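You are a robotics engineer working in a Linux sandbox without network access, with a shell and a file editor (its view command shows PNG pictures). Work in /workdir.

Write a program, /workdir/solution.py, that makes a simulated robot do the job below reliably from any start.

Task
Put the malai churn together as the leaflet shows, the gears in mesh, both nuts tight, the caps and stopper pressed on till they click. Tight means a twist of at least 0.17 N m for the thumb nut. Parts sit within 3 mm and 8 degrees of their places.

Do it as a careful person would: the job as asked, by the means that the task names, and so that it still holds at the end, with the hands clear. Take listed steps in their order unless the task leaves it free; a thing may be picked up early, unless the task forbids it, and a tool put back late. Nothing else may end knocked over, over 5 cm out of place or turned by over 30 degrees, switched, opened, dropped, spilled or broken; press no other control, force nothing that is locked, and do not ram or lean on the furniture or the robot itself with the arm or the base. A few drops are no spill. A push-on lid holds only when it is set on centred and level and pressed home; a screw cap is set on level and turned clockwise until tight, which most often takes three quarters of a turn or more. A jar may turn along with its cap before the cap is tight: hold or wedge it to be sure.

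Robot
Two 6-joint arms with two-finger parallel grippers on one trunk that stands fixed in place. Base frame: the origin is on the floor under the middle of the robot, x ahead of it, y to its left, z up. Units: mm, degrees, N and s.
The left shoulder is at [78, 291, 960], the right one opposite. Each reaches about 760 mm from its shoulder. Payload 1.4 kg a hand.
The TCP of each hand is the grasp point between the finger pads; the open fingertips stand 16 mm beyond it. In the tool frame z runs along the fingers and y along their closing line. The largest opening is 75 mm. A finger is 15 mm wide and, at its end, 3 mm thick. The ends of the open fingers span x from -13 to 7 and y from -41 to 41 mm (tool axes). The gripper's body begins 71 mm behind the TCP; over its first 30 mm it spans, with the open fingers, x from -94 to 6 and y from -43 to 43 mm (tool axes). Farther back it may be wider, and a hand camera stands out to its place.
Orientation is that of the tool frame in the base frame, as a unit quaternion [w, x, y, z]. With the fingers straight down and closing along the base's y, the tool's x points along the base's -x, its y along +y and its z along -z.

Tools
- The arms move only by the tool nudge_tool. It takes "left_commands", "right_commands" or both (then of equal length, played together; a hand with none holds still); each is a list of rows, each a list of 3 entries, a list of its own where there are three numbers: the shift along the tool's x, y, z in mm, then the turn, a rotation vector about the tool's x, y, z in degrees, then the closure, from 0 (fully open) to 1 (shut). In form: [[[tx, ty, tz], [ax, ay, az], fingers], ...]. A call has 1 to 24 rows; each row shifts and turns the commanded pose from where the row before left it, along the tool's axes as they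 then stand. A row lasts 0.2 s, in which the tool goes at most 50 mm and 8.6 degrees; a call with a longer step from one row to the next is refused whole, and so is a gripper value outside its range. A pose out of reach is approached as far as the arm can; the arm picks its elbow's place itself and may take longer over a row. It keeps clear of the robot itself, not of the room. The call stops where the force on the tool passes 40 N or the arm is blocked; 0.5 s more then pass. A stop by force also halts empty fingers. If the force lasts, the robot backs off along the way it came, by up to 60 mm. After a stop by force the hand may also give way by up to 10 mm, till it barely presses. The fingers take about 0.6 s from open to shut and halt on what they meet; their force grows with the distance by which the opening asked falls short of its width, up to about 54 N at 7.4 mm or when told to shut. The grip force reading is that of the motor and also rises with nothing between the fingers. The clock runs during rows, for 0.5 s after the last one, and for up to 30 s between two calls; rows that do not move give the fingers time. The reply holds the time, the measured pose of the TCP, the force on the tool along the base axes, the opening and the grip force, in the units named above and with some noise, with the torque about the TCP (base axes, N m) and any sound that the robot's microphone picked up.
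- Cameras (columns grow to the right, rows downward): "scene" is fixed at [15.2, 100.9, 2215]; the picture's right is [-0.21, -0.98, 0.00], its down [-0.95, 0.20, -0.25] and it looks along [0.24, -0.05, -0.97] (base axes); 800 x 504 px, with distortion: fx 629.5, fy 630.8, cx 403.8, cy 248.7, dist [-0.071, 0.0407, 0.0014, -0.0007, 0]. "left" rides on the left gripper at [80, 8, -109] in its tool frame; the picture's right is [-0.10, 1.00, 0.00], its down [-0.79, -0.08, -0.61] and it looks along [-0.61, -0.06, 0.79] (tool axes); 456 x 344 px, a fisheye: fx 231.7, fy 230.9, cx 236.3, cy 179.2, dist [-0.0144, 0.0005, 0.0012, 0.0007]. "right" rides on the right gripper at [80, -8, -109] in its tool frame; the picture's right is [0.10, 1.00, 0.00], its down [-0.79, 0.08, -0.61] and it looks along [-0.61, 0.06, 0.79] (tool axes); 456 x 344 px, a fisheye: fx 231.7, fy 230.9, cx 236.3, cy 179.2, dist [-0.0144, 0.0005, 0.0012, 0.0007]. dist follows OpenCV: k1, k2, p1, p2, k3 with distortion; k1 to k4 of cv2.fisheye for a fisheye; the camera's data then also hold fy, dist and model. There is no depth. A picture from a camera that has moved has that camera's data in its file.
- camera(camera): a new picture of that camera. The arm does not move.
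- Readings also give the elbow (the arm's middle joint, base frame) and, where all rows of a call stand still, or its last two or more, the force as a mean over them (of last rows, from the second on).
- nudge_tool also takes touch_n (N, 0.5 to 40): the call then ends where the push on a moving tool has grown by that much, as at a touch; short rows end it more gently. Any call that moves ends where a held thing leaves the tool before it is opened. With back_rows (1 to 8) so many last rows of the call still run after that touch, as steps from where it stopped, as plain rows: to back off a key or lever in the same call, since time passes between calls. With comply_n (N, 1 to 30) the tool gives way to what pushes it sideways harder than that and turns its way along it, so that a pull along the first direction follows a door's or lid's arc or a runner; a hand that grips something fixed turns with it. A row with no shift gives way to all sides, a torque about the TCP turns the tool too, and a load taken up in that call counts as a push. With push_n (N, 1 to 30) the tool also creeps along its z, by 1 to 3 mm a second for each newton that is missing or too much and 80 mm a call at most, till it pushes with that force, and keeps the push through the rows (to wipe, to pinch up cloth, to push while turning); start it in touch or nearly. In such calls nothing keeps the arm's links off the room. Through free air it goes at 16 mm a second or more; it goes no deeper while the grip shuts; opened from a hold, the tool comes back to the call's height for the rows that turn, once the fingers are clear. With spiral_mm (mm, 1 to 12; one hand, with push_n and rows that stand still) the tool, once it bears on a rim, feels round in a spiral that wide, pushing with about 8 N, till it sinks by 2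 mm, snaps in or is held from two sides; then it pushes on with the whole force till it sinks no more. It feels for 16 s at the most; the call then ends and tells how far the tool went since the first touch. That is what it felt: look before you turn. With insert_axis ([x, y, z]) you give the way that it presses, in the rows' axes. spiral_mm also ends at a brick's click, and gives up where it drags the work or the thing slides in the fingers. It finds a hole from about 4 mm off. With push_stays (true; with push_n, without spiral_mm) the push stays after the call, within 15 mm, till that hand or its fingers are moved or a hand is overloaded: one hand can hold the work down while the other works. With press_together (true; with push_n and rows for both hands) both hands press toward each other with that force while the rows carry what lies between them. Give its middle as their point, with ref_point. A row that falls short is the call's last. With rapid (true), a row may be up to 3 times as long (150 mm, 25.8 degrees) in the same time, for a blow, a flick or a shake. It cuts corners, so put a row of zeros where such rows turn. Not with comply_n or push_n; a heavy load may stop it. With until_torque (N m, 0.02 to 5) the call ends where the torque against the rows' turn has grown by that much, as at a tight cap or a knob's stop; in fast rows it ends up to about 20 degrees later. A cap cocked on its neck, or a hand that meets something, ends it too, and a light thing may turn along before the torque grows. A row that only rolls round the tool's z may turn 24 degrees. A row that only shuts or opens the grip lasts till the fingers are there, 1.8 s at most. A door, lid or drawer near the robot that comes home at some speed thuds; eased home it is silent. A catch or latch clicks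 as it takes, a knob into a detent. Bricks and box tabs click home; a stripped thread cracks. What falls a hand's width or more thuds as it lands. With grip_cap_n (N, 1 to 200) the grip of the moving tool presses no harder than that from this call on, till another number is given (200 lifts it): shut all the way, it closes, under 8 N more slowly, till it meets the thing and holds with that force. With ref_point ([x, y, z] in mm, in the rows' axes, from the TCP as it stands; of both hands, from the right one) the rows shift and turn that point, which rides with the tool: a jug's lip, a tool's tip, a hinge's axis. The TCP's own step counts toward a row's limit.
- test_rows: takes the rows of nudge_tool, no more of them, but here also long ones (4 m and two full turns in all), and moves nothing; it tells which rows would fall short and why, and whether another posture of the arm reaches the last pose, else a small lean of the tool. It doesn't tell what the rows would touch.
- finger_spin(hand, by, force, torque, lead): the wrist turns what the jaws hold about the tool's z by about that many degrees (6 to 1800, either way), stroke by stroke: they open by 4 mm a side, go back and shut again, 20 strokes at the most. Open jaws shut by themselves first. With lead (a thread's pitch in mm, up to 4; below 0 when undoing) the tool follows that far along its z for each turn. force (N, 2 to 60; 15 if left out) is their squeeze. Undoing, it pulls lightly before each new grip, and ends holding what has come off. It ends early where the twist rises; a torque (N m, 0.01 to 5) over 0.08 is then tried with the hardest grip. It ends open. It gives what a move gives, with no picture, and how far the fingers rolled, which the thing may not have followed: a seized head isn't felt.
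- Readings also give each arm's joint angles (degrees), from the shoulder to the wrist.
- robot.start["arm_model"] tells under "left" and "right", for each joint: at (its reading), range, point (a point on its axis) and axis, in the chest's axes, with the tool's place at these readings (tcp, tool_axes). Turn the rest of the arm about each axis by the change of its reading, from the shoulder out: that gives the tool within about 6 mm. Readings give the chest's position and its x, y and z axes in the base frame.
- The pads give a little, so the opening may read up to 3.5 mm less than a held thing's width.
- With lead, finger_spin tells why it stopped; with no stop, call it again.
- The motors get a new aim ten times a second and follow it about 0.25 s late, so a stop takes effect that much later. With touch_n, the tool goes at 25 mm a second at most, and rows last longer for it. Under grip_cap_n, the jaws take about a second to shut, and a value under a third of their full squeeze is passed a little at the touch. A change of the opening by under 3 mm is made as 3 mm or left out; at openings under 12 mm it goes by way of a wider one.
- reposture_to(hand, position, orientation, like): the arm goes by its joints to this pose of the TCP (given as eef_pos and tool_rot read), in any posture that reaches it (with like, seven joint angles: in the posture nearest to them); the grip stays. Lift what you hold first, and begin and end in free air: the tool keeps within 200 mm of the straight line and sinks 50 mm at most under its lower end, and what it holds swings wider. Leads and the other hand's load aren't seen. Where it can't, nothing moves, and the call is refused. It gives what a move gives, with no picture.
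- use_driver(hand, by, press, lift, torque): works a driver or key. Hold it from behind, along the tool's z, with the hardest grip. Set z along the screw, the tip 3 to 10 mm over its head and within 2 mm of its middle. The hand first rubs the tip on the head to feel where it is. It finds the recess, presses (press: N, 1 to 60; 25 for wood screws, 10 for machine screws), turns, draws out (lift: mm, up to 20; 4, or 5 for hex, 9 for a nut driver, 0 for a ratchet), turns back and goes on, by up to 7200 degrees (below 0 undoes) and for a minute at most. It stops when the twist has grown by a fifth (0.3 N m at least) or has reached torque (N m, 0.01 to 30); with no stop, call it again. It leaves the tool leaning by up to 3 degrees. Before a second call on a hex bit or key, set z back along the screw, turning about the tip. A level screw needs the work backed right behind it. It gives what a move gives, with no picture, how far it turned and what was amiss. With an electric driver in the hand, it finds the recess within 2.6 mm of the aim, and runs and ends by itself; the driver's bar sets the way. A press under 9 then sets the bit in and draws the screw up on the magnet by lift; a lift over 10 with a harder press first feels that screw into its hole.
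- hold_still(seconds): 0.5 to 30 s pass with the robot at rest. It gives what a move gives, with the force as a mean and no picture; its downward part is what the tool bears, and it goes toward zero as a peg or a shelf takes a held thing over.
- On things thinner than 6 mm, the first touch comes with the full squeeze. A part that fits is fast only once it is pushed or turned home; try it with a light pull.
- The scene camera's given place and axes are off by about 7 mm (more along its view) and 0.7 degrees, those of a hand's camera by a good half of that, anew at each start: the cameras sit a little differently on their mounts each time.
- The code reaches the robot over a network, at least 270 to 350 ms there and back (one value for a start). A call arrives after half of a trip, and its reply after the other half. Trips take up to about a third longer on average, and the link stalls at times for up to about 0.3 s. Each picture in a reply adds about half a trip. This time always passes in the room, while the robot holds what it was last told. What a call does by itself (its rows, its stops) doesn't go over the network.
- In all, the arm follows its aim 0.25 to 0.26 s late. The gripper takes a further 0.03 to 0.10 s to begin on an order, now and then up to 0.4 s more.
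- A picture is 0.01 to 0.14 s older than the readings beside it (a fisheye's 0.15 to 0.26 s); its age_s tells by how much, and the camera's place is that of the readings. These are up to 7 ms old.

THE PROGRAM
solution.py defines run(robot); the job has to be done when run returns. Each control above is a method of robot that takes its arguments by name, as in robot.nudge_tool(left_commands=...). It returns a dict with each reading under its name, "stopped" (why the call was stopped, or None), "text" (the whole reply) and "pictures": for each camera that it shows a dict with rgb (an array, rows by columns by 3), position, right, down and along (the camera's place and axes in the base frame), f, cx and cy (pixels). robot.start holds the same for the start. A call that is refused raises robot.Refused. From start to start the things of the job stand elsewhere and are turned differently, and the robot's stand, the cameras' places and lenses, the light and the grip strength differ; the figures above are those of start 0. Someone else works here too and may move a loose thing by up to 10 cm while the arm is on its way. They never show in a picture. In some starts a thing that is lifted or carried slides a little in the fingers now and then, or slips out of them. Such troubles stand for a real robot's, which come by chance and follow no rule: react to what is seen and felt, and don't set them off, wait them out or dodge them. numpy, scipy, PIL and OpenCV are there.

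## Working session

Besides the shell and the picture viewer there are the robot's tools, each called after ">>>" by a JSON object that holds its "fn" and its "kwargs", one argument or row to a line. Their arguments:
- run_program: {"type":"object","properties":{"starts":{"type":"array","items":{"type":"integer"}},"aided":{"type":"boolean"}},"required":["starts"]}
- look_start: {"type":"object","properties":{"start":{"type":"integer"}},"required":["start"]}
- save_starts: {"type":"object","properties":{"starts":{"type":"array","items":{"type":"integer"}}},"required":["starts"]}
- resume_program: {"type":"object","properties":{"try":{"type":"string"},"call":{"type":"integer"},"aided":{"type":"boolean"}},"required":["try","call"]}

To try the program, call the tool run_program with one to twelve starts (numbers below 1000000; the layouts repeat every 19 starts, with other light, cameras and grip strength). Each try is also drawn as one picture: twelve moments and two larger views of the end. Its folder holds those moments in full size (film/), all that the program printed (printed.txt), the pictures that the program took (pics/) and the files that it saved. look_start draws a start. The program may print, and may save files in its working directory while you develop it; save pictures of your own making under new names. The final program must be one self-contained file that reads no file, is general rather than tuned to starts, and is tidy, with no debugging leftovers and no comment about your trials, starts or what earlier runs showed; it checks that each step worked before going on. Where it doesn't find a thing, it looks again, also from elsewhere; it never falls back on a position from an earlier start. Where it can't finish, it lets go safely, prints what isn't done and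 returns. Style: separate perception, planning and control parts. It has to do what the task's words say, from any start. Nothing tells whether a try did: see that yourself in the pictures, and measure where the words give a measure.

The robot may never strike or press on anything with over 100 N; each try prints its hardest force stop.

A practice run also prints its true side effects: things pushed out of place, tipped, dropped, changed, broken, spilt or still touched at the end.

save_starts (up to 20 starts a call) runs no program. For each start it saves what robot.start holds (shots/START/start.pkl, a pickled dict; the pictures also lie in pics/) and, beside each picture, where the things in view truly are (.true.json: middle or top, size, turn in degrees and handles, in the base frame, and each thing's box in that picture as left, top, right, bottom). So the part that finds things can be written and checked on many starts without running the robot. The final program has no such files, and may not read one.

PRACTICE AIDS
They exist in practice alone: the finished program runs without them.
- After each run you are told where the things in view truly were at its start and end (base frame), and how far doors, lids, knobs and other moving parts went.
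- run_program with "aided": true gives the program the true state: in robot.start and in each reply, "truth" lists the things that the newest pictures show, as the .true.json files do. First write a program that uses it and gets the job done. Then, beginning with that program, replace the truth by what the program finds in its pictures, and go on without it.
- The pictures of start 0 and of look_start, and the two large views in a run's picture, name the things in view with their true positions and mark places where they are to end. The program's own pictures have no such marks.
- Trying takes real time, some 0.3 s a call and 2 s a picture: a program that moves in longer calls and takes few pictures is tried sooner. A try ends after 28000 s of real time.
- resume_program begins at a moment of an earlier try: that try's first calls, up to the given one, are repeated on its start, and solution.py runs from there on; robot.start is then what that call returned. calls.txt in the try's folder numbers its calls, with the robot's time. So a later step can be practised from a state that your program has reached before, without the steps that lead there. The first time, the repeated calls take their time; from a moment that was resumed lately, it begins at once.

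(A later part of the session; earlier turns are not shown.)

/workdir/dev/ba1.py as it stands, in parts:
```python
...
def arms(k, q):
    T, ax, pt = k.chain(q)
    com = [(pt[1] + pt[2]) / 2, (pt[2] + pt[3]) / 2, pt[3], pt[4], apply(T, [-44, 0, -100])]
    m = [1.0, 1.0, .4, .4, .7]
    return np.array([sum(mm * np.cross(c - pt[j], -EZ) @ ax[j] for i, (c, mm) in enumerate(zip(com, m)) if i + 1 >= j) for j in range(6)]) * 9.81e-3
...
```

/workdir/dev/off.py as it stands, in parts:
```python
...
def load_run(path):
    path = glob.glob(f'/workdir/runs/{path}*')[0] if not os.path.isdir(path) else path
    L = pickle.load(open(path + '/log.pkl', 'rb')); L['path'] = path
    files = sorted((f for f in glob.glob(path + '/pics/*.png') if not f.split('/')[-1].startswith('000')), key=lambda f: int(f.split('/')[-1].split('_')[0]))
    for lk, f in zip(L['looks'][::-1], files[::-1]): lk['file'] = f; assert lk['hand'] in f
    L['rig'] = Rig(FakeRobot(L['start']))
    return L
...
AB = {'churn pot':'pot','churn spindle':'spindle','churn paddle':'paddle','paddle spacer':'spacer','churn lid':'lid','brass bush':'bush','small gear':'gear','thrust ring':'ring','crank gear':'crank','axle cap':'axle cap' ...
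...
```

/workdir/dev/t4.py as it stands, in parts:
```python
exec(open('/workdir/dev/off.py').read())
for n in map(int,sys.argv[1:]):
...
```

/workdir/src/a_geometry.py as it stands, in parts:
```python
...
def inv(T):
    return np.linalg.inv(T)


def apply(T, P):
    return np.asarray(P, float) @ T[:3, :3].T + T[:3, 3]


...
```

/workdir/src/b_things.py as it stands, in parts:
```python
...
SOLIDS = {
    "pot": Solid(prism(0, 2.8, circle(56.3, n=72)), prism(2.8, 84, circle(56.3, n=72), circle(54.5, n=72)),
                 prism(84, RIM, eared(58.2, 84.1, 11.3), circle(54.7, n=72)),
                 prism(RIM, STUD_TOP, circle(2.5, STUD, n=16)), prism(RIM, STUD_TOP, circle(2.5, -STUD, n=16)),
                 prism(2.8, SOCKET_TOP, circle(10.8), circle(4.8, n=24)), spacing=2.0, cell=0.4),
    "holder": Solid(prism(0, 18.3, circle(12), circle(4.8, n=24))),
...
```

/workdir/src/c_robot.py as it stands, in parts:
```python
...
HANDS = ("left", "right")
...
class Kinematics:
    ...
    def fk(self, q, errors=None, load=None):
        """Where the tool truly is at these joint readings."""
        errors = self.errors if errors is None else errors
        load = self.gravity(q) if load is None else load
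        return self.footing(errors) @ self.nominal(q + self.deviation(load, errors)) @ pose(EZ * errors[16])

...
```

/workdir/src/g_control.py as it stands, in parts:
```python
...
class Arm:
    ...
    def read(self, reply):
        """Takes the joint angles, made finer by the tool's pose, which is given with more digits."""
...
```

```bash
cd /workdir; ls runs/022_start2 | head; ls runs/022_start2/pics | wc -l; du -sh runs; df -h . | tail -1; grep -n -E "SLID| held|=====|MOUNT|RESTAGE|TROUBLE|PLACED" runs/022_start2/log.txt | cut -c1-220 | head -120
```

```text
calls.txt
ck_1013.pkl
ck_1028.pkl
ck_1064.pkl
ck_1094.pkl
ck_1119.pkl
ck_1134.pkl
ck_1156.pkl
ck_1181.pkl
ck_1204.pkl
1318
1.5G	runs
/dev/vda        252G  2.9G   79G   4% /
17:[139 28s] ===== spindle ck_139 rss 286
24:[151 29s]  SLID [ 3.53 -5.86 -0.32 -1.66 -1.45 -0.11]
25:[151 29s]  held 0.15 0.53 [-8.27 -0.3   1.86 -0.14 -2.98 -0.39] off grip [-6.84 -0.84  2.56  0.25 -2.9  -0.58] TRUE [322.0, 115.0, 824.0] yaw 145 tilt 2 err [-0.6  0.1  0.8]
26:[153 29s]  SLID [-1.42  2.05  0.5   2.81  1.62 -0.09]
27:[153 29s]  held 0.36 0.51 [ 2.49 -0.12 -0.91 -0.05  3.51  0.18] off grip [-4.35 -0.96  1.65  0.18  0.61 -0.41] TRUE [330.0, 1.0, 823.0] yaw 143 tilt 2 err [-0.7 -1.9  1.3]
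31:[162 29s] MOUNT left score 16.3 lean 0
35:[171 29s]  held 0.64 0.63 [ 0.6  -0.25 -0.16  0.17  0.12  0.87] off grip [ 0.72 -0.27  0.62  0.18  0.07  0.73] TRUE [278.0, 288.0, 843.0] yaw -86 tilt 0 err [-0.4 -0.5  1. ]
36:[173 29s]  held 0.55 0.56 [ 0.96  0.13 -0.35 -0.1   0.38  0.02] off grip [ 1.68 -0.14  0.27  0.08  0.45  0.75] TRUE [329.0, -6.0, 916.0] yaw -89 tilt 0 err [-0.6 -1.   0.9]
38:[176 29s]  held 0.39 0.39 [-0.35  0.12 -0.03 -0.03 -0.21  0.11] off grip [ 1.33 -0.02  0.24  0.05  0.25  0.86] TRUE [328.0, -5.0, 831.0] yaw -90 tilt 0 err [ 1.4 -1.   1. ]
48:[184 29s]  held 0.37 0.36 [ 0.04  0.08 -0.02 -0.03 -0.01  0.06] off grip [1.37 0.06 0.22 0.02 0.24 0.92] TRUE [331.0, -6.0, 828.0] yaw -89 tilt 1 err [-0.2 -2.3  1.4]
58:[192 30s]  held 0.44 0.25 [-0.04 -0.19 -0.05  0.11  0.01  0.22] off grip [ 1.34 -0.12  0.17  0.13  0.24  1.15] TRUE [329.0, -8.0, 828.0] yaw -89 tilt 1 err [ 0.3 -1.5  1.5]
68:[200 30s]  held 0.39 0.22 [-0.48  0.04  0.   -0.02 -0.29  0.16] off grip [ 0.85 -0.09  0.17  0.11 -0.05  1.3 ] TRUE [329.0, -6.0, 822.0] yaw -88 tilt 1 err [ 0.4 -1.8  1.5]
78:[208 30s]  held 0.39 0.24 [-0.08 -0.05  0.    0.03 -0.05  0.12] off grip [ 0.78 -0.14  0.17  0.14 -0.09  1.43] TRUE [329.0, -5.0, 818.0] yaw -88 tilt 1 err [ 0.6 -1.6  2.2]
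86:[215 30s] PLACED spindle high -1.3 borne 0.60 TRUE [330.0, -6.0, 806.0] yaw -87 tilt 0 err [-1.5 -1.4  0. ]
87:[215 30s] ===== paddle ck_215 rss 286
88:[215 30s] MOUNT left score 16.0 lean 0
99:[230 30s]  held 0.72 0.67 [ 0.17 -0.15 -0.17  0.79  0.39 -0.17] off grip [ 6.18 -0.05 -0.3   0.26  1.95  0.01] TRUE [426.0, 274.0, 793.0] yaw 173 tilt 0 err [-0.6  1.   1.6]
100:[232 30s]  held 0.67 0.36 [-0.29 -0.02  0.23  0.17 -0.37 -0.05] off grip [ 5.89 -0.07 -0.07  0.43  1.58 -0.03] TRUE [327.0, -3.0, 901.0] yaw 153 tilt 1 err [-0.1 -1.4  0.5]
103:[235 30s]  held 0.64 0.68 [-0.02 -0.03  0.1   0.14 -0.01  0.06] off grip [ 5.88 -0.1   0.03  0.57  1.58  0.04] TRUE [327.0, -4.0, 878.0] yaw 152 tilt 1 err [ 0.6 -1.7  1.4]
109:[238 30s]  held 0.66 0.40 [-0.07 -0.01  0.05  0.06 -0.13  0.04] off grip [ 5.8  -0.11  0.08  0.63  1.45  0.08] TRUE [330.0, -6.0, 876.0] yaw 152 tilt 1 err [ 0.4 -1.5  0.6]
122:[249 31s] PLACED paddle high 0.7 borne 0.59 TRUE [330.0, -6.0, 780.0] yaw 152 tilt 0 err [-1.4 -1.1 -0.2]
123:[249 31s] ===== spacer ck_249 rss 286
124:[249 31s] MOUNT left score 14.2 lean 0
135:[265 31s]  held 0.53 0.54 [ 0.27 -0.04 -0.01 -0.16  2.11  0.  ] off grip [ 0.72 -0.04 -0.27 -0.16  4.27  1.41] TRUE [219.0, 449.0, 787.0] yaw 66 tilt 2 err [-0.8  0.8  1.3]
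136:[268 31s]  held 0.58 0.40 [-0.37  0.02  0.73  0.01 -2.44  0.01] off grip [ 0.35 -0.02  0.46 -0.18  1.83  1.41] TRUE [327.0, -5.0, 895.0] yaw 22 tilt 1 err [ 0.  -2.3  0.6]
139:[271 31s]  held 0.62 0.57 [-0.03 -0.01  0.16  0.01 -0.25  0.  ] off grip [ 0.32 -0.03  0.62 -0.17  1.57  1.41] TRUE [328.0, -5.0, 876.0] yaw 20 tilt 2 err [ 0.4 -2.5  0.2]
150:[279 31s]  held 0.62 0.59 [-0.1   0.04  0.2   0.03 -0.11 -0.  ] off grip [ 0.22  0.01  0.81 -0.14  1.46  1.41] TRUE [330.0, -7.0, 870.0] yaw 20 tilt 2 err [ 0.7 -1.7  0.8]
161:[287 32s]  held 0.63 0.61 [-0.13 -0.    0.16  0.02 -0.18 -0.  ] off grip [ 0.09  0.01  0.97 -0.12  1.28  1.41] TRUE [330.0, -6.0, 870.0] yaw 20 tilt 2 err [-0.1 -2.8 -0.4]
167:[290 32s]  held 0.66 0.59 [-0.14  0.    0.18  0.01 -0.12  0.  ] off grip [-0.05  0.01  1.15 -0.11  1.16  1.41] TRUE [330.0, -6.0, 870.0] yaw 20 tilt 2 err [-0.2 -2.  -0.4]
173:[293 32s]  held 0.65 0.57 [-0.12 -0.02  0.16 -0.01 -0.22  0.  ] off grip [-0.17 -0.01  1.31 -0.12  0.94  1.41] TRUE [329.0, -5.0, 870.0] yaw 20 tilt 2 err [ 0.7 -2.4 -0. ]
185:[303 32s] PLACED spacer high -5.1 borne 0.69 TRUE [329.0, -3.0, 793.0] yaw 15 tilt 3 err [ 0.9 -2.9  0.8]
186:[303 32s] ===== paddle ck_303 rss 286
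187:[303 33s] RESTAGE paddle tilt 12 -> 5 score 15.9 [330.72 404.66 753.81] cost 0.0 graze 0.0
198:[318 33s]  held 0.35 0.33 [ 1.34  0.4   0.26  1.36  1.31 -3.  ] off grip [ 2.24  0.53 -1.07 -0.81  2.53 -1.17] TRUE [214.0, 389.0, 792.0] yaw -7 tilt 12 err [-1.1  1.1  1. ]
199:[320 33s]  held 0.57 0.60 [ 0.24 -0.03  0.04  0.6   0.03 -1.11] off grip [ 2.48  0.49 -1.03 -0.18  2.57 -2.27] TRUE [328.0, 407.0, 792.0] yaw -38 tilt 6 err [ 0.5 -1.   1.2]
203:[336 35s] MOUNT left score 14.8 lean 0
214:[351 35s]  SLID [  9.44  -0.97  -3.53  -2.34 -24.05  -0.29]
215:[351 35s]  held 0.29 0.54 [ -9.08   0.49   2.09  -0.4  -22.61  -3.07] off grip [ -4.42   0.5    2.44  -0.48 -21.17  -2.57] TRUE [329.0, 406.0, 794.0] yaw -34 tilt 3 err [ 4.4  0.7 -2.7]
216:[354 35s]  SLID [-3.21 -3.01 -6.85 -5.31  5.2  -0.39]
217:[354 35s]  held 0.41 0.59 [-7.61 -0.39  4.7  -0.06 -8.62  1.47] off grip [-12.02   0.11   7.14  -0.08 -29.79  -1.14] TRUE [333.0, -2.0, 910.0] yaw -158 tilt 26 err [ -7.2  -7.4 -12.3]
220:[357 35s]  SLID [-0.15 -0.09 -5.41  0.28 -0.43  0.03]
221:[357 35s]  held 0.47 0.67 [-3.   -0.16  4.67 -0.11  0.37 -0.16] off grip [-15.02  -0.05  11.81  -0.23 -29.43  -1.26] TRUE [332.0, 2.0, 895.0] yaw -159 tilt 33 err [ -4.7  -5.9 -18.4]
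232:[365 35s]  held 0.50 0.51 [-0.04 -0.06  0.05  0.03 -0.12  0.02] off grip [-15.06  -0.11  11.86  -0.2  -29.55  -1.25] TRUE [334.0, 0.0, 894.0] yaw -160 tilt 33 err [ -5.1  -5.2 -18.6]
239:[369 35s]  held 0.56 0.64 [-0.01 -0.02  0.04  0.1  -0.02 -0.04] off grip [-15.07  -0.13  11.9   -0.11 -29.56  -1.32] TRUE [335.0, 1.0, 895.0] yaw -160 tilt 34 err [ -5.3  -5.3 -18.1]
248:[375 35s]  held 0.50 0.51 [-0.06 -0.03  0.03  0.03 -0.1  -0.03] off grip [-15.13  -0.16  11.93  -0.09 -29.66  -1.35] TRUE [336.0, 1.0, 896.0] yaw -160 tilt 34 err [ -5.5  -5.9 -18.9]
255:[379 35s]  held 0.55 0.52 [ 0.   -0.01  0.05  0.11  0.01 -0.04] off grip [-15.12  -0.16  11.98   0.01 -29.65  -1.42] TRUE [336.0, 1.0, 896.0] yaw -160 tilt 35 err [ -5.2  -6.  -18.2]
266:[388 36s] PLACED paddle high 0.2 borne 0.18 TRUE [332.0, 10.0, 812.0] yaw -155 tilt 30 err [ -2.2 -17.   -6.1]
267:[388 36s] ===== lid ck_388 rss 286
268:[388 37s] RESTAGE lid tilt 8 -> 0 score 18.5 [405. 375. 750.] cost 0.0 graze 0.0
275:[401 37s] TROUBLE the lid is not where it was ck_401 rss 286
277:[413 41s] RESTAGE lid tilt 8 -> 0 score 18.4 [405. 375. 750.] cost 0.0 graze 0.0
282:[422 41s] TROUBLE the lid is not where it was ck_422 rss 304
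284:[434 45s] RESTAGE lid tilt 8 -> 0 score 18.5 [405. 375. 750.] cost 0.0 graze 0.0
289:[444 45s]  held 0.69 0.71 [-0.1   0.28 -0.09  0.14 -0.5  -0.45] off grip [-0.29  0.4  -2.21 -0.18 -1.09 -0.42] TRUE [516.0, 423.0, 808.0] yaw 59 tilt 7 err [3.1 0.4 1.7]
290:[446 45s]  held 0.70 0.71 [-0.05 -0.03  0.08  0.06  0.14  0.01] off grip [-0.35  0.37 -2.14 -0.12 -0.96 -0.42] TRUE [406.0, 376.0, 798.0] yaw 60 tilt 0 err [-0.4  0.1 -0. ]
293:[458 47s] MOUNT left score 18.6 lean 0
297:[466 47s]  held 0.68 0.70 [ 0.55 -0.39  0.15 -0.    0.01  0.77] off grip [ 2.41 -0.51  1.8   0.05  0.24  0.96] TRUE [404.0, 376.0, 800.0] yaw 59 tilt 0 err [-0.2  1.   1.5]
298:[468 47s]  held 0.64 0.66 [-0.03 -0.07  0.14  0.09  0.04  0.08] off grip [ 2.38 -0.58  1.94  0.14  0.28  1.04] TRUE [333.0, -4.0, 911.0] yaw -34 tilt 1 err [-1.1 -2.3  0.5]
301:[471 47s]  held 0.65 0.66 [-0.05  0.04  0.02 -0.09 -0.09 -0.04] off grip [ 2.33 -0.55  1.96  0.05  0.18  1.01] TRUE [331.0, -5.0, 888.0] yaw -35 tilt 1 err [-0.3 -1.7  1.3]
307:[474 47s]  held 0.65 0.66 [-0.01  0.04 -0.   -0.08 -0.04 -0.04] off grip [ 2.33 -0.51  1.96 -0.03  0.15  0.97] TRUE [332.0, -7.0, 888.0] yaw -35 tilt 1 err [-0.4 -1.5  1.1]
315:[479 48s]  held 0.65 0.66 [ 0.01 -0.03  0.02  0.04  0.04  0.02] off grip [ 2.34 -0.54  1.98  0.01  0.19  0.99] TRUE [331.0, -6.0, 888.0] yaw -35 tilt 1 err [-0.  -1.5  0.8]
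326:[487 48s]  held 0.65 0.67 [-0.03  0.05 -0.02 -0.06 -0.07 -0.04] off grip [ 2.31 -0.49  1.96 -0.05  0.11  0.95] TRUE [331.0, -5.0, 885.0] yaw -35 tilt 1 err [ 0.8 -1.8  1.1]
334:[492 48s]  held 0.66 0.67 [ 0.01  0.01  0.02 -0.01  0.01 -0.01] off grip [ 2.32 -0.47  1.98 -0.06  0.13  0.94] TRUE [331.0, -4.0, 885.0] yaw -35 tilt 1 err [-0.  -2.3  1.5]
344:[503 48s]  held 0.62 0.67 [-0.46 -0.37 -1.24  0.3  -1.51  0.53] off grip [ 1.86 -0.84  0.74  0.22 -1.39  1.46] TRUE [331.0, -3.0, 913.0] yaw -35 tilt 1 err [-0.8 -1.5  0.7]
347:[506 48s]  held 0.64 0.65 [-0.09  0.03  0.04 -0.12 -0.12 -0.02] off grip [ 1.78 -0.81  0.78  0.1  -1.5   1.44] TRUE [329.0, -3.0, 889.0] yaw -35 tilt 1 err [-0.1 -2.3  0.8]
356:[512 48s]  held 0.64 0.66 [-0.03  0.03  0.04 -0.1  -0.06 -0.02] off grip [ 1.75 -0.78  0.82 -0.   -1.56  1.43] TRUE [331.0, -5.0, 885.0] yaw -35 tilt 2 err [ 0.2 -2.5  0.9]
367:[520 49s]  held 0.66 0.68 [-0.03 -0.01  0.08 -0.03 -0.   -0.  ] off grip [ 1.72 -0.79  0.9  -0.03 -1.57  1.43] TRUE [331.0, -5.0, 885.0] yaw -35 tilt 2 err [-0.4 -1.3  0.9]
373:[523 49s]  held 0.68 0.70 [-0.02 -0.02  0.07  0.01  0.04  0.01] off grip [ 1.7  -0.82  0.98 -0.02 -1.53  1.44] TRUE [330.0, -4.0, 885.0] yaw -35 tilt 2 err [ 0.2 -1.9  0.9]
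383:[534 49s]  held 0.60 0.64 [-0.58 -0.14 -1.31  0.13 -1.74  0.18] off grip [ 1.11 -0.96 -0.33  0.09 -3.27  1.62] TRUE [330.0, -2.0, 910.0] yaw -35 tilt 1 err [-0.1 -1.   1.1]
386:[537 49s]  held 0.64 0.65 [-0.05  0.02  0.08 -0.02  0.01  0.03] off grip [ 1.06 -0.94 -0.26  0.07 -3.27  1.65] TRUE [328.0, 0.0, 888.0] yaw -35 tilt 1 err [ 0.6 -2.1  1.2]
392:[540 49s]  held 0.66 0.67 [-0.09 -0.01  0.15 -0.03 -0.07 -0.02] off grip [ 0.97 -0.95 -0.11  0.04 -3.34  1.63] TRUE [331.0, -4.0, 885.0] yaw -35 tilt 1 err [-0.4 -2.   0.7]
401:[546 49s]  held 0.65 0.67 [-0.03  0.03 -0.01 -0.05 -0.07 -0.05] off grip [ 0.94 -0.92 -0.12 -0.01 -3.41  1.59] TRUE [330.0, -3.0, 885.0] yaw -35 tilt 1 err [-0.4 -2.1  0.8]
411:[553 49s]  held 0.61 0.63 [ 0.    0.02 -0.03 -0.01 -0.02  0.  ] off grip [ 0.95 -0.9  -0.15 -0.03 -3.43  1.59] TRUE [329.0, -2.0, 885.0] yaw -35 tilt 1 err [ 0.3 -2.5  1.1]
421:[564 50s]  held 0.62 0.69 [-0.47 -0.23 -1.28  0.11 -1.73  0.36] off grip [ 0.48 -1.13 -1.43  0.07 -5.16  1.94] TRUE [329.0, -3.0, 912.0] yaw -35 tilt 1 err [-0.3 -1.1  1.2]
424:[564 50s] TROUBLE the lid does not go into its place ck_564 rss 308
425:[568 50s]  held 0.69 0.70 [-0.12  0.06  0.17 -0.06  0.02 -0.  ] off grip [ 0.36 -1.07 -1.26  0.01 -5.14  1.94] TRUE [404.0, 379.0, 796.0] yaw 60 tilt 0 err [ 0.  -0.  -0.2]
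428:[580 52s] MOUNT left score 18.5 lean 0
432:[588 52s]  held 0.70 0.71 [ 0.79 -0.43  0.36  0.06  0.37  0.94] off grip [ 0.65 -0.48  1.84 -0.01  0.13  1.06] TRUE [404.0, 377.0, 801.0] yaw 59 tilt 0 err [-0.5  0.5  1.3]
433:[590 52s]  held 0.67 0.68 [ 0.01 -0.06  0.07  0.05 -0.    0.02] off grip [ 0.66 -0.54  1.91  0.04  0.13  1.08] TRUE [328.0, -2.0, 912.0] yaw -35 tilt 1 err [-1.3 -1.4  1.1]
436:[593 52s]  held 0.66 0.68 [-0.02  0.06 -0.02 -0.12 -0.06 -0.06] off grip [ 0.64 -0.48  1.89 -0.08  0.07  1.02] TRUE [326.0, -1.0, 887.0] yaw -35 tilt 1 err [ 0.5 -2.3  1.9]
447:[601 52s]  held 0.68 0.70 [-0.06 -0.04 -0.01 -0.01 -0.09  0.01] off grip [ 0.58 -0.53  1.88 -0.09 -0.02  1.03] TRUE [326.0, -1.0, 885.0] yaw -35 tilt 2 err [ 1.3 -3.3  1. ]
458:[609 52s]  held 0.68 0.69 [-0.06 -0.06 -0.01  0.11 -0.01  0.01] off grip [ 0.53 -0.58  1.87  0.03 -0.04  1.03] TRUE [329.0, -4.0, 885.0] yaw -35 tilt 3 err [ 0.1 -2.7  0.8]
465:[613 53s]  held 0.69 0.70 [ 0.   -0.01 -0.01  0.04 -0.   -0.01] off grip [ 0.53 -0.59  1.87  0.06 -0.04  1.03] TRUE [328.0, -4.0, 885.0] yaw -35 tilt 2 err [ 0.2 -1.7  0.7]
475:[623 53s]  held 0.64 0.66 [-0.47 -0.2  -0.88  0.07 -1.43  0.27] off grip [ 0.07 -0.79  0.98  0.13 -1.47  1.3 ] TRUE [329.0, -3.0, 868.0] yaw -35 tilt 1 err [ 0.1 -2.8  1.2]
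485:[630 53s]  held 0.65 0.66 [-0.01  0.05  0.05 -0.11  0.01 -0.03] off grip [ 0.05 -0.74  1.03  0.02 -1.46  1.26] TRUE [331.0, -6.0, 865.0] yaw -35 tilt 2 err [ 0.2 -2.7  1.3]
491:[633 53s]  held 0.64 0.65 [ 0.01 -0.01 -0.01  0.01 -0.    0.02] off grip [ 0.06 -0.75  1.02  0.03 -1.46  1.28] TRUE [330.0, -6.0, 865.0] yaw -35 tilt 2 err [ 0.6 -2.3  1. ]
502:[641 53s]  held 0.60 0.61 [-0.05  0.04  0.08 -0.01 -0.02  0.02] off grip [ 0.01 -0.72  1.1   0.03 -1.48  1.3 ] TRUE [330.0, -5.0, 848.0] yaw -35 tilt 2 err [ 0.4 -2.4  0.5]
513:[649 53s]  held 0.55 0.57 [-0.11  0.08  0.02  0.05 -0.02 -0.16] off grip [-0.1  -0.64  1.12  0.07 -1.5   1.14] TRUE [329.0, -5.0, 847.0] yaw -35 tilt 2 err [-0.2 -2.3  1. ]
523:[655 54s] PLACED lid high 0.0 borne 0.58 TRUE [329.0, -5.0, 844.0] yaw -35 tilt 0 err [ 1.  -0.3  1. ]
524:[655 54s] ===== ring ck_655 rss 308
525:[655 54s] RESTAGE ring tilt 51 -> 25 score 7.5 [ 404.18 -255.22  754.78] cost 2.0 graze 0.0
543:[682 54s]  held 0.52 0.48 [ 1.31 -0.08 -0.05  0.87 -0.05 -1.58] off grip [ 3.46 -0.08  0.52  1.08  0.63 -1.6 ] TRUE [511.0, -124.0, 784.0] yaw 165 tilt 40 err [-3.6 -0.6  2.2]
544:[684 55s]  held 0.75 0.81 [ 0.23 -0.02  0.03  0.15 -0.95 -0.35] off grip [ 3.69 -0.1   0.55  1.24 -0.32 -1.95] TRUE [410.0, -256.0, 786.0] yaw 168 tilt 12 err [-5.8 -1.2  0.6]
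547:[696 56s] MOUNT right score 16.0 lean 13
551:[707 56s]  SLID [ 3.63  0.37 -3.64  0.05 -3.19 -0.  ]
552:[707 56s]  held 0.62 0.77 [-4.    0.21  4.5   0.09 -2.88 -0.02] off grip [-2.78  0.2   5.05  0.14 -2.8   0.1 ] TRUE [412.0, -253.0, 787.0] yaw 159 tilt 0 err [ 4.   0.4 -3.6]
553:[709 56s]  held 0.64 0.64 [-0.02  0.12  0.13  0.09  0.11 -0.02] off grip [-2.8   0.32  5.18  0.22 -2.68  0.08] TRUE [353.0, 27.0, 898.0] yaw -149 tilt 2 err [ 2.1  4.  -3. ]
557:[712 56s]  held 0.65 0.65 [-0.04  0.06  0.02  0.07  0.1  -0.01] off grip [-2.84  0.39  5.2   0.29 -2.58  0.07] TRUE [355.0, 30.0, 874.0] yaw -149 tilt 2 err [ 1.4  3.1 -3.6]
569:[720 57s]  held 0.64 0.64 [ 0.    0.03  0.    0.03  0.03 -0.01] off grip [-2.84  0.41  5.21  0.32 -2.55  0.06] TRUE [350.0, 25.0, 874.0] yaw -149 tilt 4 err [ 0.8  3.2 -3.2]
581:[728 57s]  held 0.64 0.65 [-0.02  0.02  0.01  0.06  0.01 -0.01] off grip [-2.86  0.44  5.22  0.38 -2.54  0.05] TRUE [355.0, 35.0, 874.0] yaw -148 tilt 1 err [ 1.3  5.8 -2.7]
593:[736 57s]  held 0.65 0.63 [-0.    0.02  0.02  0.05  0.07 -0.01] off grip [-2.86  0.46  5.24  0.43 -2.46  0.04] TRUE [352.0, 29.0, 875.0] yaw -148 tilt 3 err [ 0.3  2.9 -3.4]
605:[744 57s]  held 0.65 0.63 [-0.02  0.01  0.03  0.04  0.16 -0.01] off grip [-2.89  0.46  5.27  0.48 -2.3   0.03] TRUE [353.0, 31.0, 876.0] yaw -148 tilt 2 err [ 2.9  4.7 -3.1]
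614:[755 57s]  held 0.64 0.64 [ 0.05  0.    0.    0.06 -0.82 -0.02] off grip [-2.84  0.46  5.27  0.53 -3.11  0.01] TRUE [351.0, 31.0, 897.0] yaw -148 tilt 3 err [ 1.3  2.4 -3.5]
618:[758 57s]  held 0.68 0.67 [-0.04 -0.01  0.02  0.05  0.07 -0.01] off grip [-2.88  0.45  5.29  0.58 -3.04  0.  ] TRUE [352.0, 29.0, 876.0] yaw -148 tilt 3 err [ 1.5  3.8 -3.6]
628:[764 58s]  held 0.69 0.65 [-0.    0.01  0.01  0.05 -0.04 -0.01] off grip [-2.88  0.47  5.3   0.63 -3.08 -0.01] TRUE [354.0, 28.0, 877.0] yaw -148 tilt 3 err [ 0.7  4.7 -3.8]
637:[769 58s]  held 0.65 0.65 [-0.03  0.    0.    0.03  0.11 -0.  ] off grip [-2.91  0.47  5.3   0.66 -2.97 -0.02] TRUE [353.0, 31.0, 877.0] yaw -148 tilt 2 err [ 1.4  3.4 -3.4]
645:[773 58s]  held 0.65 0.64 [ 0.01 -0.02  0.02  0.03  0.   -0.01] off grip [-2.9   0.45  5.32  0.69 -2.97 -0.02] TRUE [354.0, 29.0, 877.0] yaw -148 tilt 2 err [ 0.9  4.3 -3.6]
655:[779 58s]  held 0.67 0.65 [-0.04  0.02  0.01  0.03  0.11 -0.  ] off grip [-2.94  0.47  5.33  0.72 -2.86 -0.03] TRUE [353.0, 30.0, 878.0] yaw -148 tilt 2 err [ 1.4  3.9 -3.8]
666:[790 58s]  held 0.66 0.65 [ 0.03  0.    0.    0.02 -0.38 -0.01] off grip [-2.91  0.47  5.34  0.74 -3.24 -0.03] TRUE [353.0, 29.0, 896.0] yaw -148 tilt 2 err [ 1.   3.  -3.4]
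670:[793 58s]  held 0.65 0.65 [-0.05  0.02  0.01  0.02  0.1  -0.  ] off grip [-2.96  0.49  5.35  0.76 -3.14 -0.04] TRUE [353.0, 29.0, 874.0] yaw -148 tilt 3 err [ 0.1  4.9 -3.7]
676:[795 59s]  held 0.67 0.61 [-0.   -0.01  0.02  0.03  0.08 -0.  ] off grip [-2.96  0.48  5.37  0.79 -3.06 -0.04] TRUE [354.0, 29.0, 874.0] yaw -148 tilt 3 err [-0.2  4.9 -3.7]
687:[802 59s]  held 0.65 0.63 [ 0.01  0.01 -0.    0.03  0.06 -0.  ] off grip [-2.96  0.5   5.37  0.82 -3.01 -0.05] TRUE [353.0, 30.0, 874.0] yaw -148 tilt 3 err [ 0.7  4.4 -3.5]
693:[804 59s]  held 0.68 0.66 [ 0.    0.01  0.    0.01  0.   -0.  ] off grip [-2.96  0.5   5.37  0.83 -3.   -0.05] TRUE [353.0, 29.0, 874.0] yaw -148 tilt 3 err [ 1.1  4.9 -3.5]
700:[807 59s]  held 0.66 0.62 [ 0.   -0.02  0.01  0.02  0.02 -0.  ] off grip [-2.95  0.48  5.38  0.85 -2.98 -0.06] TRUE [354.0, 29.0, 874.0] yaw -148 tilt 3 err [ 0.3  4.5 -3.4]
711:[818 59s]  held 0.68 0.67 [ 0.17  0.02 -0.25  0.01 -0.64 -0.01] off grip [-2.78  0.5   5.14  0.87 -3.62 -0.06] TRUE [353.0, 30.0, 899.0] yaw -148 tilt 2 err [ 0.8  2.9 -3.4]
715:[818 59s] TROUBLE the ring does not go into its place ck_818 rss 308
716:[822 59s]  held 0.63 0.63 [ 0.12 -0.04 -0.38 -0.04  0.46  0.01] off grip [-2.66  0.46  4.76  0.83 -3.16 -0.05] TRUE [406.0, -256.0, 785.0] yaw 160 tilt 3 err [ 3.6  0.6 -2.8]
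719:[834 61s] MOUNT right score 15.9 lean 13
724:[845 61s]  held 0.62 0.66 [-0.01  0.01  0.08  0.07  0.44 -0.02] off grip [ 0.95  0.03  0.91 -0.21  0.66  0.11] TRUE [402.0, -255.0, 788.0] yaw 161 tilt 0 err [ 0.5  0.7 -0.6]
725:[847 61s]  held 0.53 0.46 [ 0.04  0.04 -0.01 -0.04  0.41  0.01] off grip [ 0.99  0.07  0.9  -0.26  1.07  0.12] TRUE [354.0, 32.0, 892.0] yaw -158 tilt 0 err [0.2 0.6 0.9]
```

```bash
cd /workdir; cat > dev/h1.py <<'EOF'
exec(open('/workdir/dev/off.py').read())
for run in sys.argv[1:]:
    L=load_run(run); print('####',run)
    prev=None; seq=[]
    def flush():
        global seq
        if seq:
            P=np.array([s[1] for s in seq]); d=np.abs(np.diff(P,axis=0)).max(1) if len(P)>1 else np.zeros(1)
            print(seq[0][0],seq[0][2],len(seq),'first',P[0].round(1),'last',P[-1].round(1), 'nominal',seq[0][3].round(1), *[f'JUMP@{seq[k+1][0]} {(P[k+1]-P[k]).round(1)}' for k in np.flatnonzero(d>3.2)][:3])
        seq=[]
    for lk in L['looks']:
        if not lk['held']: flush(); continue
        arm=L['rig'].arms[HANDS.index(lk['hand'])]; arm.kin.errors=lk['errors']
        T=arm.kin.fk(lk['q']); name,HT=lk['held']
        ts=[t for t in L['calls'][lk['call']-1][2].get('truth') or [] if AB.get(t['name'])==name]
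        if not ts: continue
        mid=apply(HT,SOLIDS[name].middle)
        t=min(ts,key=lambda t:np.linalg.norm(apply(T,mid)-t['centre']))
        seq.append((lk['call'],apply(inv(T),t['centre']),name,mid))
    flush()
EOF
python3 dev/h1.py 018_start0 018_start7 022_start0 022_start1 022_start5 2>&1 | cut -c1-200
```

```text
#### 018_start0
149 pot 3 first [-1.9 56.3 29.2] last [-1.2 54.8 31.1] nominal [ 4.3 55.7 28.9]
168 spindle 7 first [-0.2  0.3 45.1] last [ 1.   1.  44.5] nominal [ 0.4 -0.  44.4]
207 paddle 3 first [-19.5  -0.8  18.6] last [-21.6   0.6  19.5] nominal [-22.3  -0.   21.3]
238 paddle 3 first [-20.9   1.1  16.9] last [-21.9  -0.6  18.3] nominal [-22.   -0.1  18.4]
262 paddle 3 first [-23.    0.7  18.1] last [-24.8  -1.2  20.5] nominal [-24.    0.1  17.9]
285 paddle 3 first [-23.6   1.   18.9] last [-25.4  -1.5  20. ] nominal [-23.7  -0.1  18.4]
313 paddle 3 first [-26.7   0.5  24.9] last [-28.4   0.6  24.5] nominal [-19.5   0.1  24.9]
339 paddle 3 first [-19.8  -0.3  19.2] last [-21.8  -0.1  19.4] nominal [-21.7  -0.1  21.1]
#### 018_start7
150 pot 3 first [ -1.6 -54.2  32.3] last [ -1.2 -53.2  31.8] nominal [  4.3 -55.3  31.1]
167 spindle 6 first [ 1.2  0.4 46. ] last [ 0.8  1.5 45.6] nominal [ 0.1  0.  44.8]
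199 paddle 7 first [ 2.   0.3 15.4] last [ 2.9  1.4 15.5] nominal [ 0.8 -0.  14.6]
239 spacer 7 first [ 1.1  1.2 14.3] last [ 2.6  1.  14.9] nominal [ 0.9 -0.  14.4]
276 paddle 5 first [ 0.7  1.9 15.8] last [-0.6  1.2 16. ] nominal [ 0.4 -0.  15.7]
305 lid 3 first [ 13.3 -39.6   7.2] last [ 12.8 -40.3   6.9] nominal [ 12.6 -42.6   7.4]
327 lid 8 first [ 12.6 -41.9  14.1] last [ 12.7 -41.7  14.6] nominal [ 12.2 -42.6  13.9]
376 ring 5 first [-0.5  0.6 15.2] last [ 1.3 -0.4 15.1] nominal [ 1.1  0.  14.8]
402 bush 10 first [-3.3  1.3 19.3] last [-1.3  0.6 17.9] nominal [ 0.4  0.1 18.7]
462 stopper 6 first [-1.1  0.1 18.2] last [ 0.2 -0.2 17.9] nominal [-0.2  0.  17.7]
497 nut 6 first [-2.3 -0.3 13.5] last [-1.7  0.1 14. ] nominal [ 0.4 -0.  13. ]
529 nut 5 first [-2.1  0.1 15. ] last [ 0.  -1.3 15.5] nominal [-0.6 -0.  14.5]
557 crank 5 first [16.5 17.  13.9] last [17.1 15.5 14. ] nominal [16.6 16.1 13.9]
586 gear 5 first [-1.5 -0.3 20.2] last [-0.2 -0.1 20.2] nominal [ 0.8  0.  19.8]
610 spindle cap 8 first [ 1.   0.8 12.8] last [ 1.7 -1.7 12.2] nominal [ 1.4 -0.  12.6]
#### 022_start0
147 pot 3 first [-0.1 56.2 31.9] last [ 1.7 56.2 32.8] nominal [ 4.  55.3 31.7]
165 spindle 5 first [ 9.4 -0.4 45.4] last [ 8.2  1.9 45.4] nominal [ 8.6  0.  45.3]
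195 paddle 3 first [25.9  0.5 17. ] last [25.9  0.6 17.3] nominal [26.   0.1 17.4]
220 paddle 7 first [ 3.3  0.2 16. ] last [ 2.8  1.1 17.1] nominal [ 2.2 -0.  16. ]
258 spacer 5 first [ 2.1  1.8 15.5] last [ 2.1  1.3 15.8] nominal [ 1.6 -0.  15.4]
291 paddle 3 first [-18.5  -0.3  19.8] last [-20.3   0.8  20.6] nominal [-21.6   0.1  21.8]
319 paddle 3 first [-17.6   0.7  20.3] last [-18.2   1.5  22. ] nominal [-22.    0.   21.2]
347 paddle 3 first [-21.7   0.1  23.4] last [-22.6   1.6  23.9] nominal [-22.2   0.   22.3]
375 paddle 3 first [-20.3   0.1  20.9] last [-21.1   1.   22.3] nominal [-20.9  -0.   22. ]
401 paddle 3 first [-15.9   0.4  20.8] last [-17.    2.3  21.2] nominal [-21.    0.1  22.2]
433 paddle 3 first [22.5  0.5 14.6] last [22.9 -0.4 16.3] nominal [22.  -0.  17.7]
459 paddle 3 first [24.3 -0.  19.6] last [25.3 -1.4 20.2] nominal [23.4 -0.  18.4]
484 paddle 3 first [23.7 -0.8 18.3] last [22.6 -0.  19.9] nominal [23.4 -0.1 18.5]
525 paddle 3 first [-31.2  -1.3  19.8] last [-31.5   0.6  20.7] nominal [-24.7   0.1  21.8]
#### 022_start1
151 pot 3 first [-2.3 54.1 31.2] last [-0.8 53.3 30.5] nominal [ 3.8 55.6 29.7]
170 spindle 5 first [ 9.3  1.4 43.5] last [ 8.8  1.2 44.5] nominal [ 8.5 -0.2 44.1]
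195 paddle 6 first [-0.2 -0.6 14.2] last [ 0.9  1.7 15.3] nominal [ 0.  -0.  14.3]
228 spacer 19 first [-0.2  1.  13. ] last [ 0.1  0.2 13.9] nominal [ 0.1  0.  13.2]
312 spacer 6 first [-0.8  0.8 12.9] last [ 1.2  1.4 13.5] nominal [-0.6  0.  13.1]
344 paddle 5 first [ 4.1 -1.1 14.5] last [ 4.   1.1 15.3] nominal [ 2.5  0.  14.8]
381 lid 3 first [ 39.2   0.1 -17. ] last [ 37.6   0.1 -16.5] nominal [ 38.   -0.1 -16.3]
403 lid 14 first [ 40.6 -22.3   5.8] last [ 42.9 -13.7   2.5] nominal [ 39.  -22.1   6.3] JUMP@448 [ 3.   5.9 -4.7]
476 ring 3 first [-2.8  0.  15.2] last [-2.9 -0.7 15.4] nominal [-2.7 -0.  14.7]
508 ring 2 first [ 0.2  0.5 13.7] last [-1.  -0.6 14.8] nominal [ 0.1  0.  14.5]
#### 022_start5
198 pot 3 first [  1.1 -56.   33.9] last [  0.7 -53.6  32.5] nominal [  4.8 -55.5  31. ]
217 spindle 5 first [ 0.5  0.2 47. ] last [ 0.1  1.3 46.4] nominal [ 0.9 -0.1 46.2]
246 paddle 5 first [ 0.7 -0.6 16.5] last [ 1.4  1.5 16.5] nominal [ 0.7  0.  15.5]
277 spacer 5 first [ 1.6  0.5 15.1] last [ 1.3  2.  15.2] nominal [ 1.4 -0.  14.7]
303 paddle 11 first [ 2.5 -0.  17.1] last [ 0.8  1.5 16.1] nominal [ 1.7  0.  16.3]
351 lid 11 first [-43.   -0.4  13.3] last [-42.4  -0.6  13.7] nominal [-43.1  -0.1  11.4]
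428 ring 8 first [-5.2  2.6 16.5] last [-3.9 -0.7 16.7] nominal [-3.3 -0.  16.5]
484 bush 3 first [-3.9  2.   6.3] last [-2.5  1.   6.6] nominal [-6.1  0.1  9.4] JUMP@486 [ 3.8 -0.4  0.3]
516 bush 4 first [ 4.3  0.5 11.1] last [ 1.4 -0.  12.7] nominal [ 3.   0.1 11.7] JUMP@527 [-3.5  0.3 -0.2]
560 bush 3 first [-0.5  0.9 11.6] last [-1.   0.1 11.9] nominal [-0.8  0.  12.2]
590 bush 3 first [ 5.4  0.1 15.5] last [ 4.8  0.  16.6] nominal [1.4 0.  9.9]
801 bush 3 first [ 2.3 -1.2  8.4] last [ 3.4 -0.7  8.1] nominal [-3.2  0.  12. ]
847 bush 3 first [1.  1.4 8.7] last [-0.6  2.5  9.1] nominal [1.4 0.  9.1]
871 bush 14 first [-0.9  0.1 18.3] last [ 0.2  0.2 17.9] nominal [-0.4  0.  18.2] JUMP@892 [-4.  -1.   0.9] JUMP@900 [ 4.2  0.9 -1. ]
975 stopper 9 first [ 0.6 -0.5 16.2] last [-0.4 -1.4 17.4] nominal [ 0.3  0.2 16.9]
1032 nut 1 first [-0.4  0.9 14.5] last [-0.4  0.9 14.5] nominal [ 0.  -0.  14.4]
```

```bash
cd /workdir; python3 dev/h1.py 022_start2 2>&1 | cut -c1-200; sed -n 17,33p runs/022_start2/log.txt | cut -c1-200; for r in 022_start0 022_start1 022_start2 022_start5; do tail -1 runs/$r/log.txt | cut -c1-60; ls -l --time-style=full-iso runs/$r/pics | sed -n '5p;$p' | cut -c30-; done
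```

```text
#### 022_start2
151 pot 3 first [-0.4 55.3 33.5] last [ 2.5 54.7 31.6] nominal [ 5.5 55.2 31.2]
171 spindle 8 first [ 0.2  0.4 45.4] last [ 1.2  1.  44.8] nominal [ 0.2 -0.  44.5]
230 paddle 5 first [ 5.5 -1.1 15.2] last [ 5.5  1.3 14.5] nominal [ 5.8  0.  13.7]
265 spacer 8 first [-0.5 -0.4 14.1] last [ 2.7  1.1 13.5] nominal [ 0.3  0.  12.7]
318 paddle 3 first [-1.2 -0.9  8.3] last [-0.4  0.   8.7] nominal [-1.1  0.   7.7]
351 paddle 8 first [ 3.1 -1.1 14.1] last [ 5.2 -1.2 15.1] nominal [ 4.4  0.  14.2] JUMP@354 [3.5 1.6 0.4]
444 lid 3 first [-28.3 -30.6  12.3] last [-31.6 -30.6   9.7] nominal [-31.2 -31.2  10.2] JUMP@446 [-3.3 -0.4 -2.1]
466 lid 26 first [-28.7 -32.7  15.6] last [-29.2 -33.   10.8] nominal [-29.4 -31.3  14. ]
588 lid 13 first [-30.9 -32.3  15.5] last [-28.7 -31.   14.5] nominal [-31.2 -31.3  13.8]
682 ring 3 first [ 0.2 -0.4 16.3] last [-1.8 -0.3 17.3] nominal [ 2.1  0.  13.6]
707 ring 28 first [ 2.1 -0.  15.4] last [ 1.8  0.5 15.6] nominal [ 3.  -0.  15.4]
845 ring 8 first [ 3.2 -0.6 15. ] last [ 3.1 -0.2 16.1] nominal [ 2.7  0.  15.7]
883 bush 28 first [-1.3  0.2 16.2] last [-0.7 -1.5 16.5] nominal [-0.9 -0.  16.5]
1028 stopper 3 first [ 3.3 -1.1 18.1] last [ 0.4 -1.3 17.1] nominal [ 4.6  0.1 17.7]
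1064 stopper 3 first [ 8.3  0.1 17.4] last [ 8.1 -0.9 19.7] nominal [ 8.2  0.  17.4]
1094 stopper 3 first [ 0.4 -0.5 16.8] last [-1.6 -1.3 16.2] nominal [ 1.   0.  16.9]
1156 stopper 3 first [ 0.4 -1.4 17.6] last [-2.5 -1.7 16.1] nominal [ 0.1  0.  17.3]
1204 stopper 3 first [ 0.3 -1.1 17. ] last [-1.9 -2.2 16.3] nominal [ 0.1 -0.  17.3]
1235 stopper 8 first [-0.1  1.6 16.7] last [ 0.5 -1.  17.1] nominal [-0.1 -0.  17.5]
1301 nut 5 first [-1.   0.7 15.3] last [-1.2 -0.8 17.1] nominal [-0.1 -0.  15.1] JUMP@1304 [-0.  -3.7  0.8]
1498 nut 8 first [-3.4 -0.4 10. ] last [-3.  -2.6 10.9] nominal [-2.2 -0.   9. ]
1793 crank 2 first [ 22.2 -10.7  12.8] last [ 19.2 -12.6  13.8] nominal [ 22.4 -10.9  12.4]
1815 crank 9 first [ 18.  -10.3  12.8] last [ 18.8 -13.4  13.2] nominal [ 19.9 -10.8  12.5]
1852 crank 9 first [ 18.4 -10.6  13.6] last [ 19.7 -10.7  13.5] nominal [ 20.  -10.9  12.3]
1889 crank 10 first [ 18.8 -10.8  13.5] last [ 19.8 -11.6  12.8] nominal [ 20.  -10.9  12.3]
1935 crank 2 first [ 19.1 -12.2  10.4] last [ 18.9 -11.9  10.9] nominal [ 20.3 -11.3  10.3]
1957 crank 9 first [ 17.8 -10.3  11.2] last [ 18.4 -11.6  11.9] nominal [ 19.3 -11.5  10.6]
1994 crank 9 first [ 17.1 -10.6  11.7] last [ 19.  -11.2  12. ] nominal [ 19.4 -11.3  10.7]
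2031 crank 10 first [ 18.5 -10.2  11.1] last [ 18.9 -12.2  11.2] nominal [ 19.4 -11.2  10.7]
2078 crank 2 first [23.4 -6.6  6.8] last [24.1 -6.2  7.9] nominal [23.  -6.   7.2]
2100 crank 9 first [22.3 -5.3  8.4] last [23.2 -6.3  8.8] nominal [23.3 -6.   7.4]
2137 crank 9 first [22.2 -4.5  8.6] last [22.7 -6.3  8.5] nominal [23.3 -5.8  7.5]
2174 crank 10 first [21.8 -4.2  8.1] last [23.2 -6.7  7.4] nominal [23.3 -5.6  7.6]
2222 crank 2 first [23.6 -6.   8.7] last [24.2 -6.4  9.7] nominal [24.1 -6.   9. ]
2244 crank 9 first [21.9 -4.6 10. ] last [22.8 -6.2 10.2] nominal [23.6 -5.8  9.2]
2281 crank 9 first [21.8 -4.4 10.7] last [23.  -5.  10.4] nominal [23.7 -5.6  9.2]
2318 crank 10 first [22.7 -3.9 10.3] last [24.6 -6.1  9.4] nominal [23.7 -5.4  9.3]
2364 crank 2 first [22.9 -6.6  8.2] last [23.  -6.1  9.5] nominal [23.2 -6.   8.2]
2386 crank 9 first [21.3 -4.4  9.4] last [21.9 -5.2  9.2] nominal [22.5 -5.8  8.6]
2423 crank 9 first [21.1 -4.3  9. ] last [21.4 -6.2  9.5] nominal [22.5 -5.6  8.6]
2460 crank 8 first [20.7 -4.9  9.4] last [22.  -7.3  9. ] nominal [22.4 -5.6  8.4]
[139 28s] ===== spindle ck_139 rss 286
[139 28s] POT [309.47 119.09 740.31] ('left', array([320.,   0., 740.]))
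[143 29s] confirm pot borne 0.66 alike 1.00 [ 0.13 -0.71  0.15 -0.35  0.2   0.5 ] TRUE [310.0, 119.0, 792.0] yaw 151 tilt 0 err [-0.2 -1.   0.6]
[145 29s]  at [-1.3   0.23  2.    0.26  0.08 -0.17] lean 10 left [ 49.  13. 126.  28.  88.  -9.]
[146 29s]    trim [ 1.97 -1.02] [-0.47  0.26 -0.06] [-0.76  0.33  0.01] [ 0.11  0.02 -0.02] [1.7 1.7 1.2]
[147 29s]    trim [-0.57  1.24] [ 0.3   0.12 -0.03] [ 0.12 -0.05 -0.1 ] [-0.11 -0.01  0.  ] [1.41 1.63 1.2 ]
[149 29s]  closed [ 2.08  0.92  0.24  0.21 -0.25  0.11] 5.4 4.5
[151 29s]  SLID [ 3.53 -5.86 -0.32 -1.66 -1.45 -0.11]
[151 29s]  held 0.15 0.53 [-8.27 -0.3   1.86 -0.14 -2.98 -0.39] off grip [-6.84 -0.84  2.56  0.25 -2.9  -0.58] TRUE [322.0, 115.0, 824.0] yaw 145 tilt 2 err [-0.6  0.1  0.8]
[153 29s]  SLID [-1.42  2.05  0.5   2.81  1.62 -0.09]
[153 29s]  held 0.36 0.51 [ 2.49 -0.12 -0.91 -0.05  3.51  0.18] off grip [-4.35 -0.96  1.65  0.18  0.61 -0.41] TRUE [330.0, 1.0, 823.0] yaw 143 tilt 2 err [-0.7 -1.9  1.3]
[155 29s]  put high 2.7 [  8.62 -10.2    2.68  -1.64  -1.53  -0.54] lean 13 [ 2.  -3.5  2.4]
[156 29s]  put high 1.3 [ 11.67 -11.52   1.29  -2.02  -1.72  -0.48] lean 13 [ 1.  -0.2  2.4]
[162 29s]  pot 0.59 [-1.26  3.53 -0.41  2.05  1.48  0.2 ] [330.47  -8.08 740.86]
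[162 29s] MOUNT left score 16.3 lean 0
[166 29s] confirm spindle borne 0.47 alike 1.00 [ 2.74  1.02  0.01  0.12 -0.14  1.33] TRUE [278.0, 287.0, 810.0] yaw -86 tilt 0 err [1.2 0.2 0.2]
[168 29s]  at [ 0.19  0.3   0.78  0.01  0.05 -0.14] lean 0 left [  2.   2. 132.  42.  90.   8.]
[541 47s] examine paddle [405.33 389.99] 0.55 ('paddle', 'ti
63 1970-01-01 00:00:00.000000000 +0000 000_right.png
34 1970-01-01 00:00:00.000000000 +0000 596_left.png

89 1970-01-01 00:00:00.000000000 +0000 000_right.png
69 1970-01-01 00:00:00.000000000 +0000 563_right.png
[2475 147s] TROUBLE the churn is not to be seen ck_2475 rss 
29 1970-01-01 00:00:00.000000000 +0000 000_right.png
25 1970-01-01 00:00:00.000000000 +0000 994_right.png
[1047 89s] TROUBLE that is out of the right arm's reach ck_1
06 1970-01-01 00:00:00.000000000 +0000 000_right.png
83 1970-01-01 00:00:00.000000000 +0000 993_right.png
```

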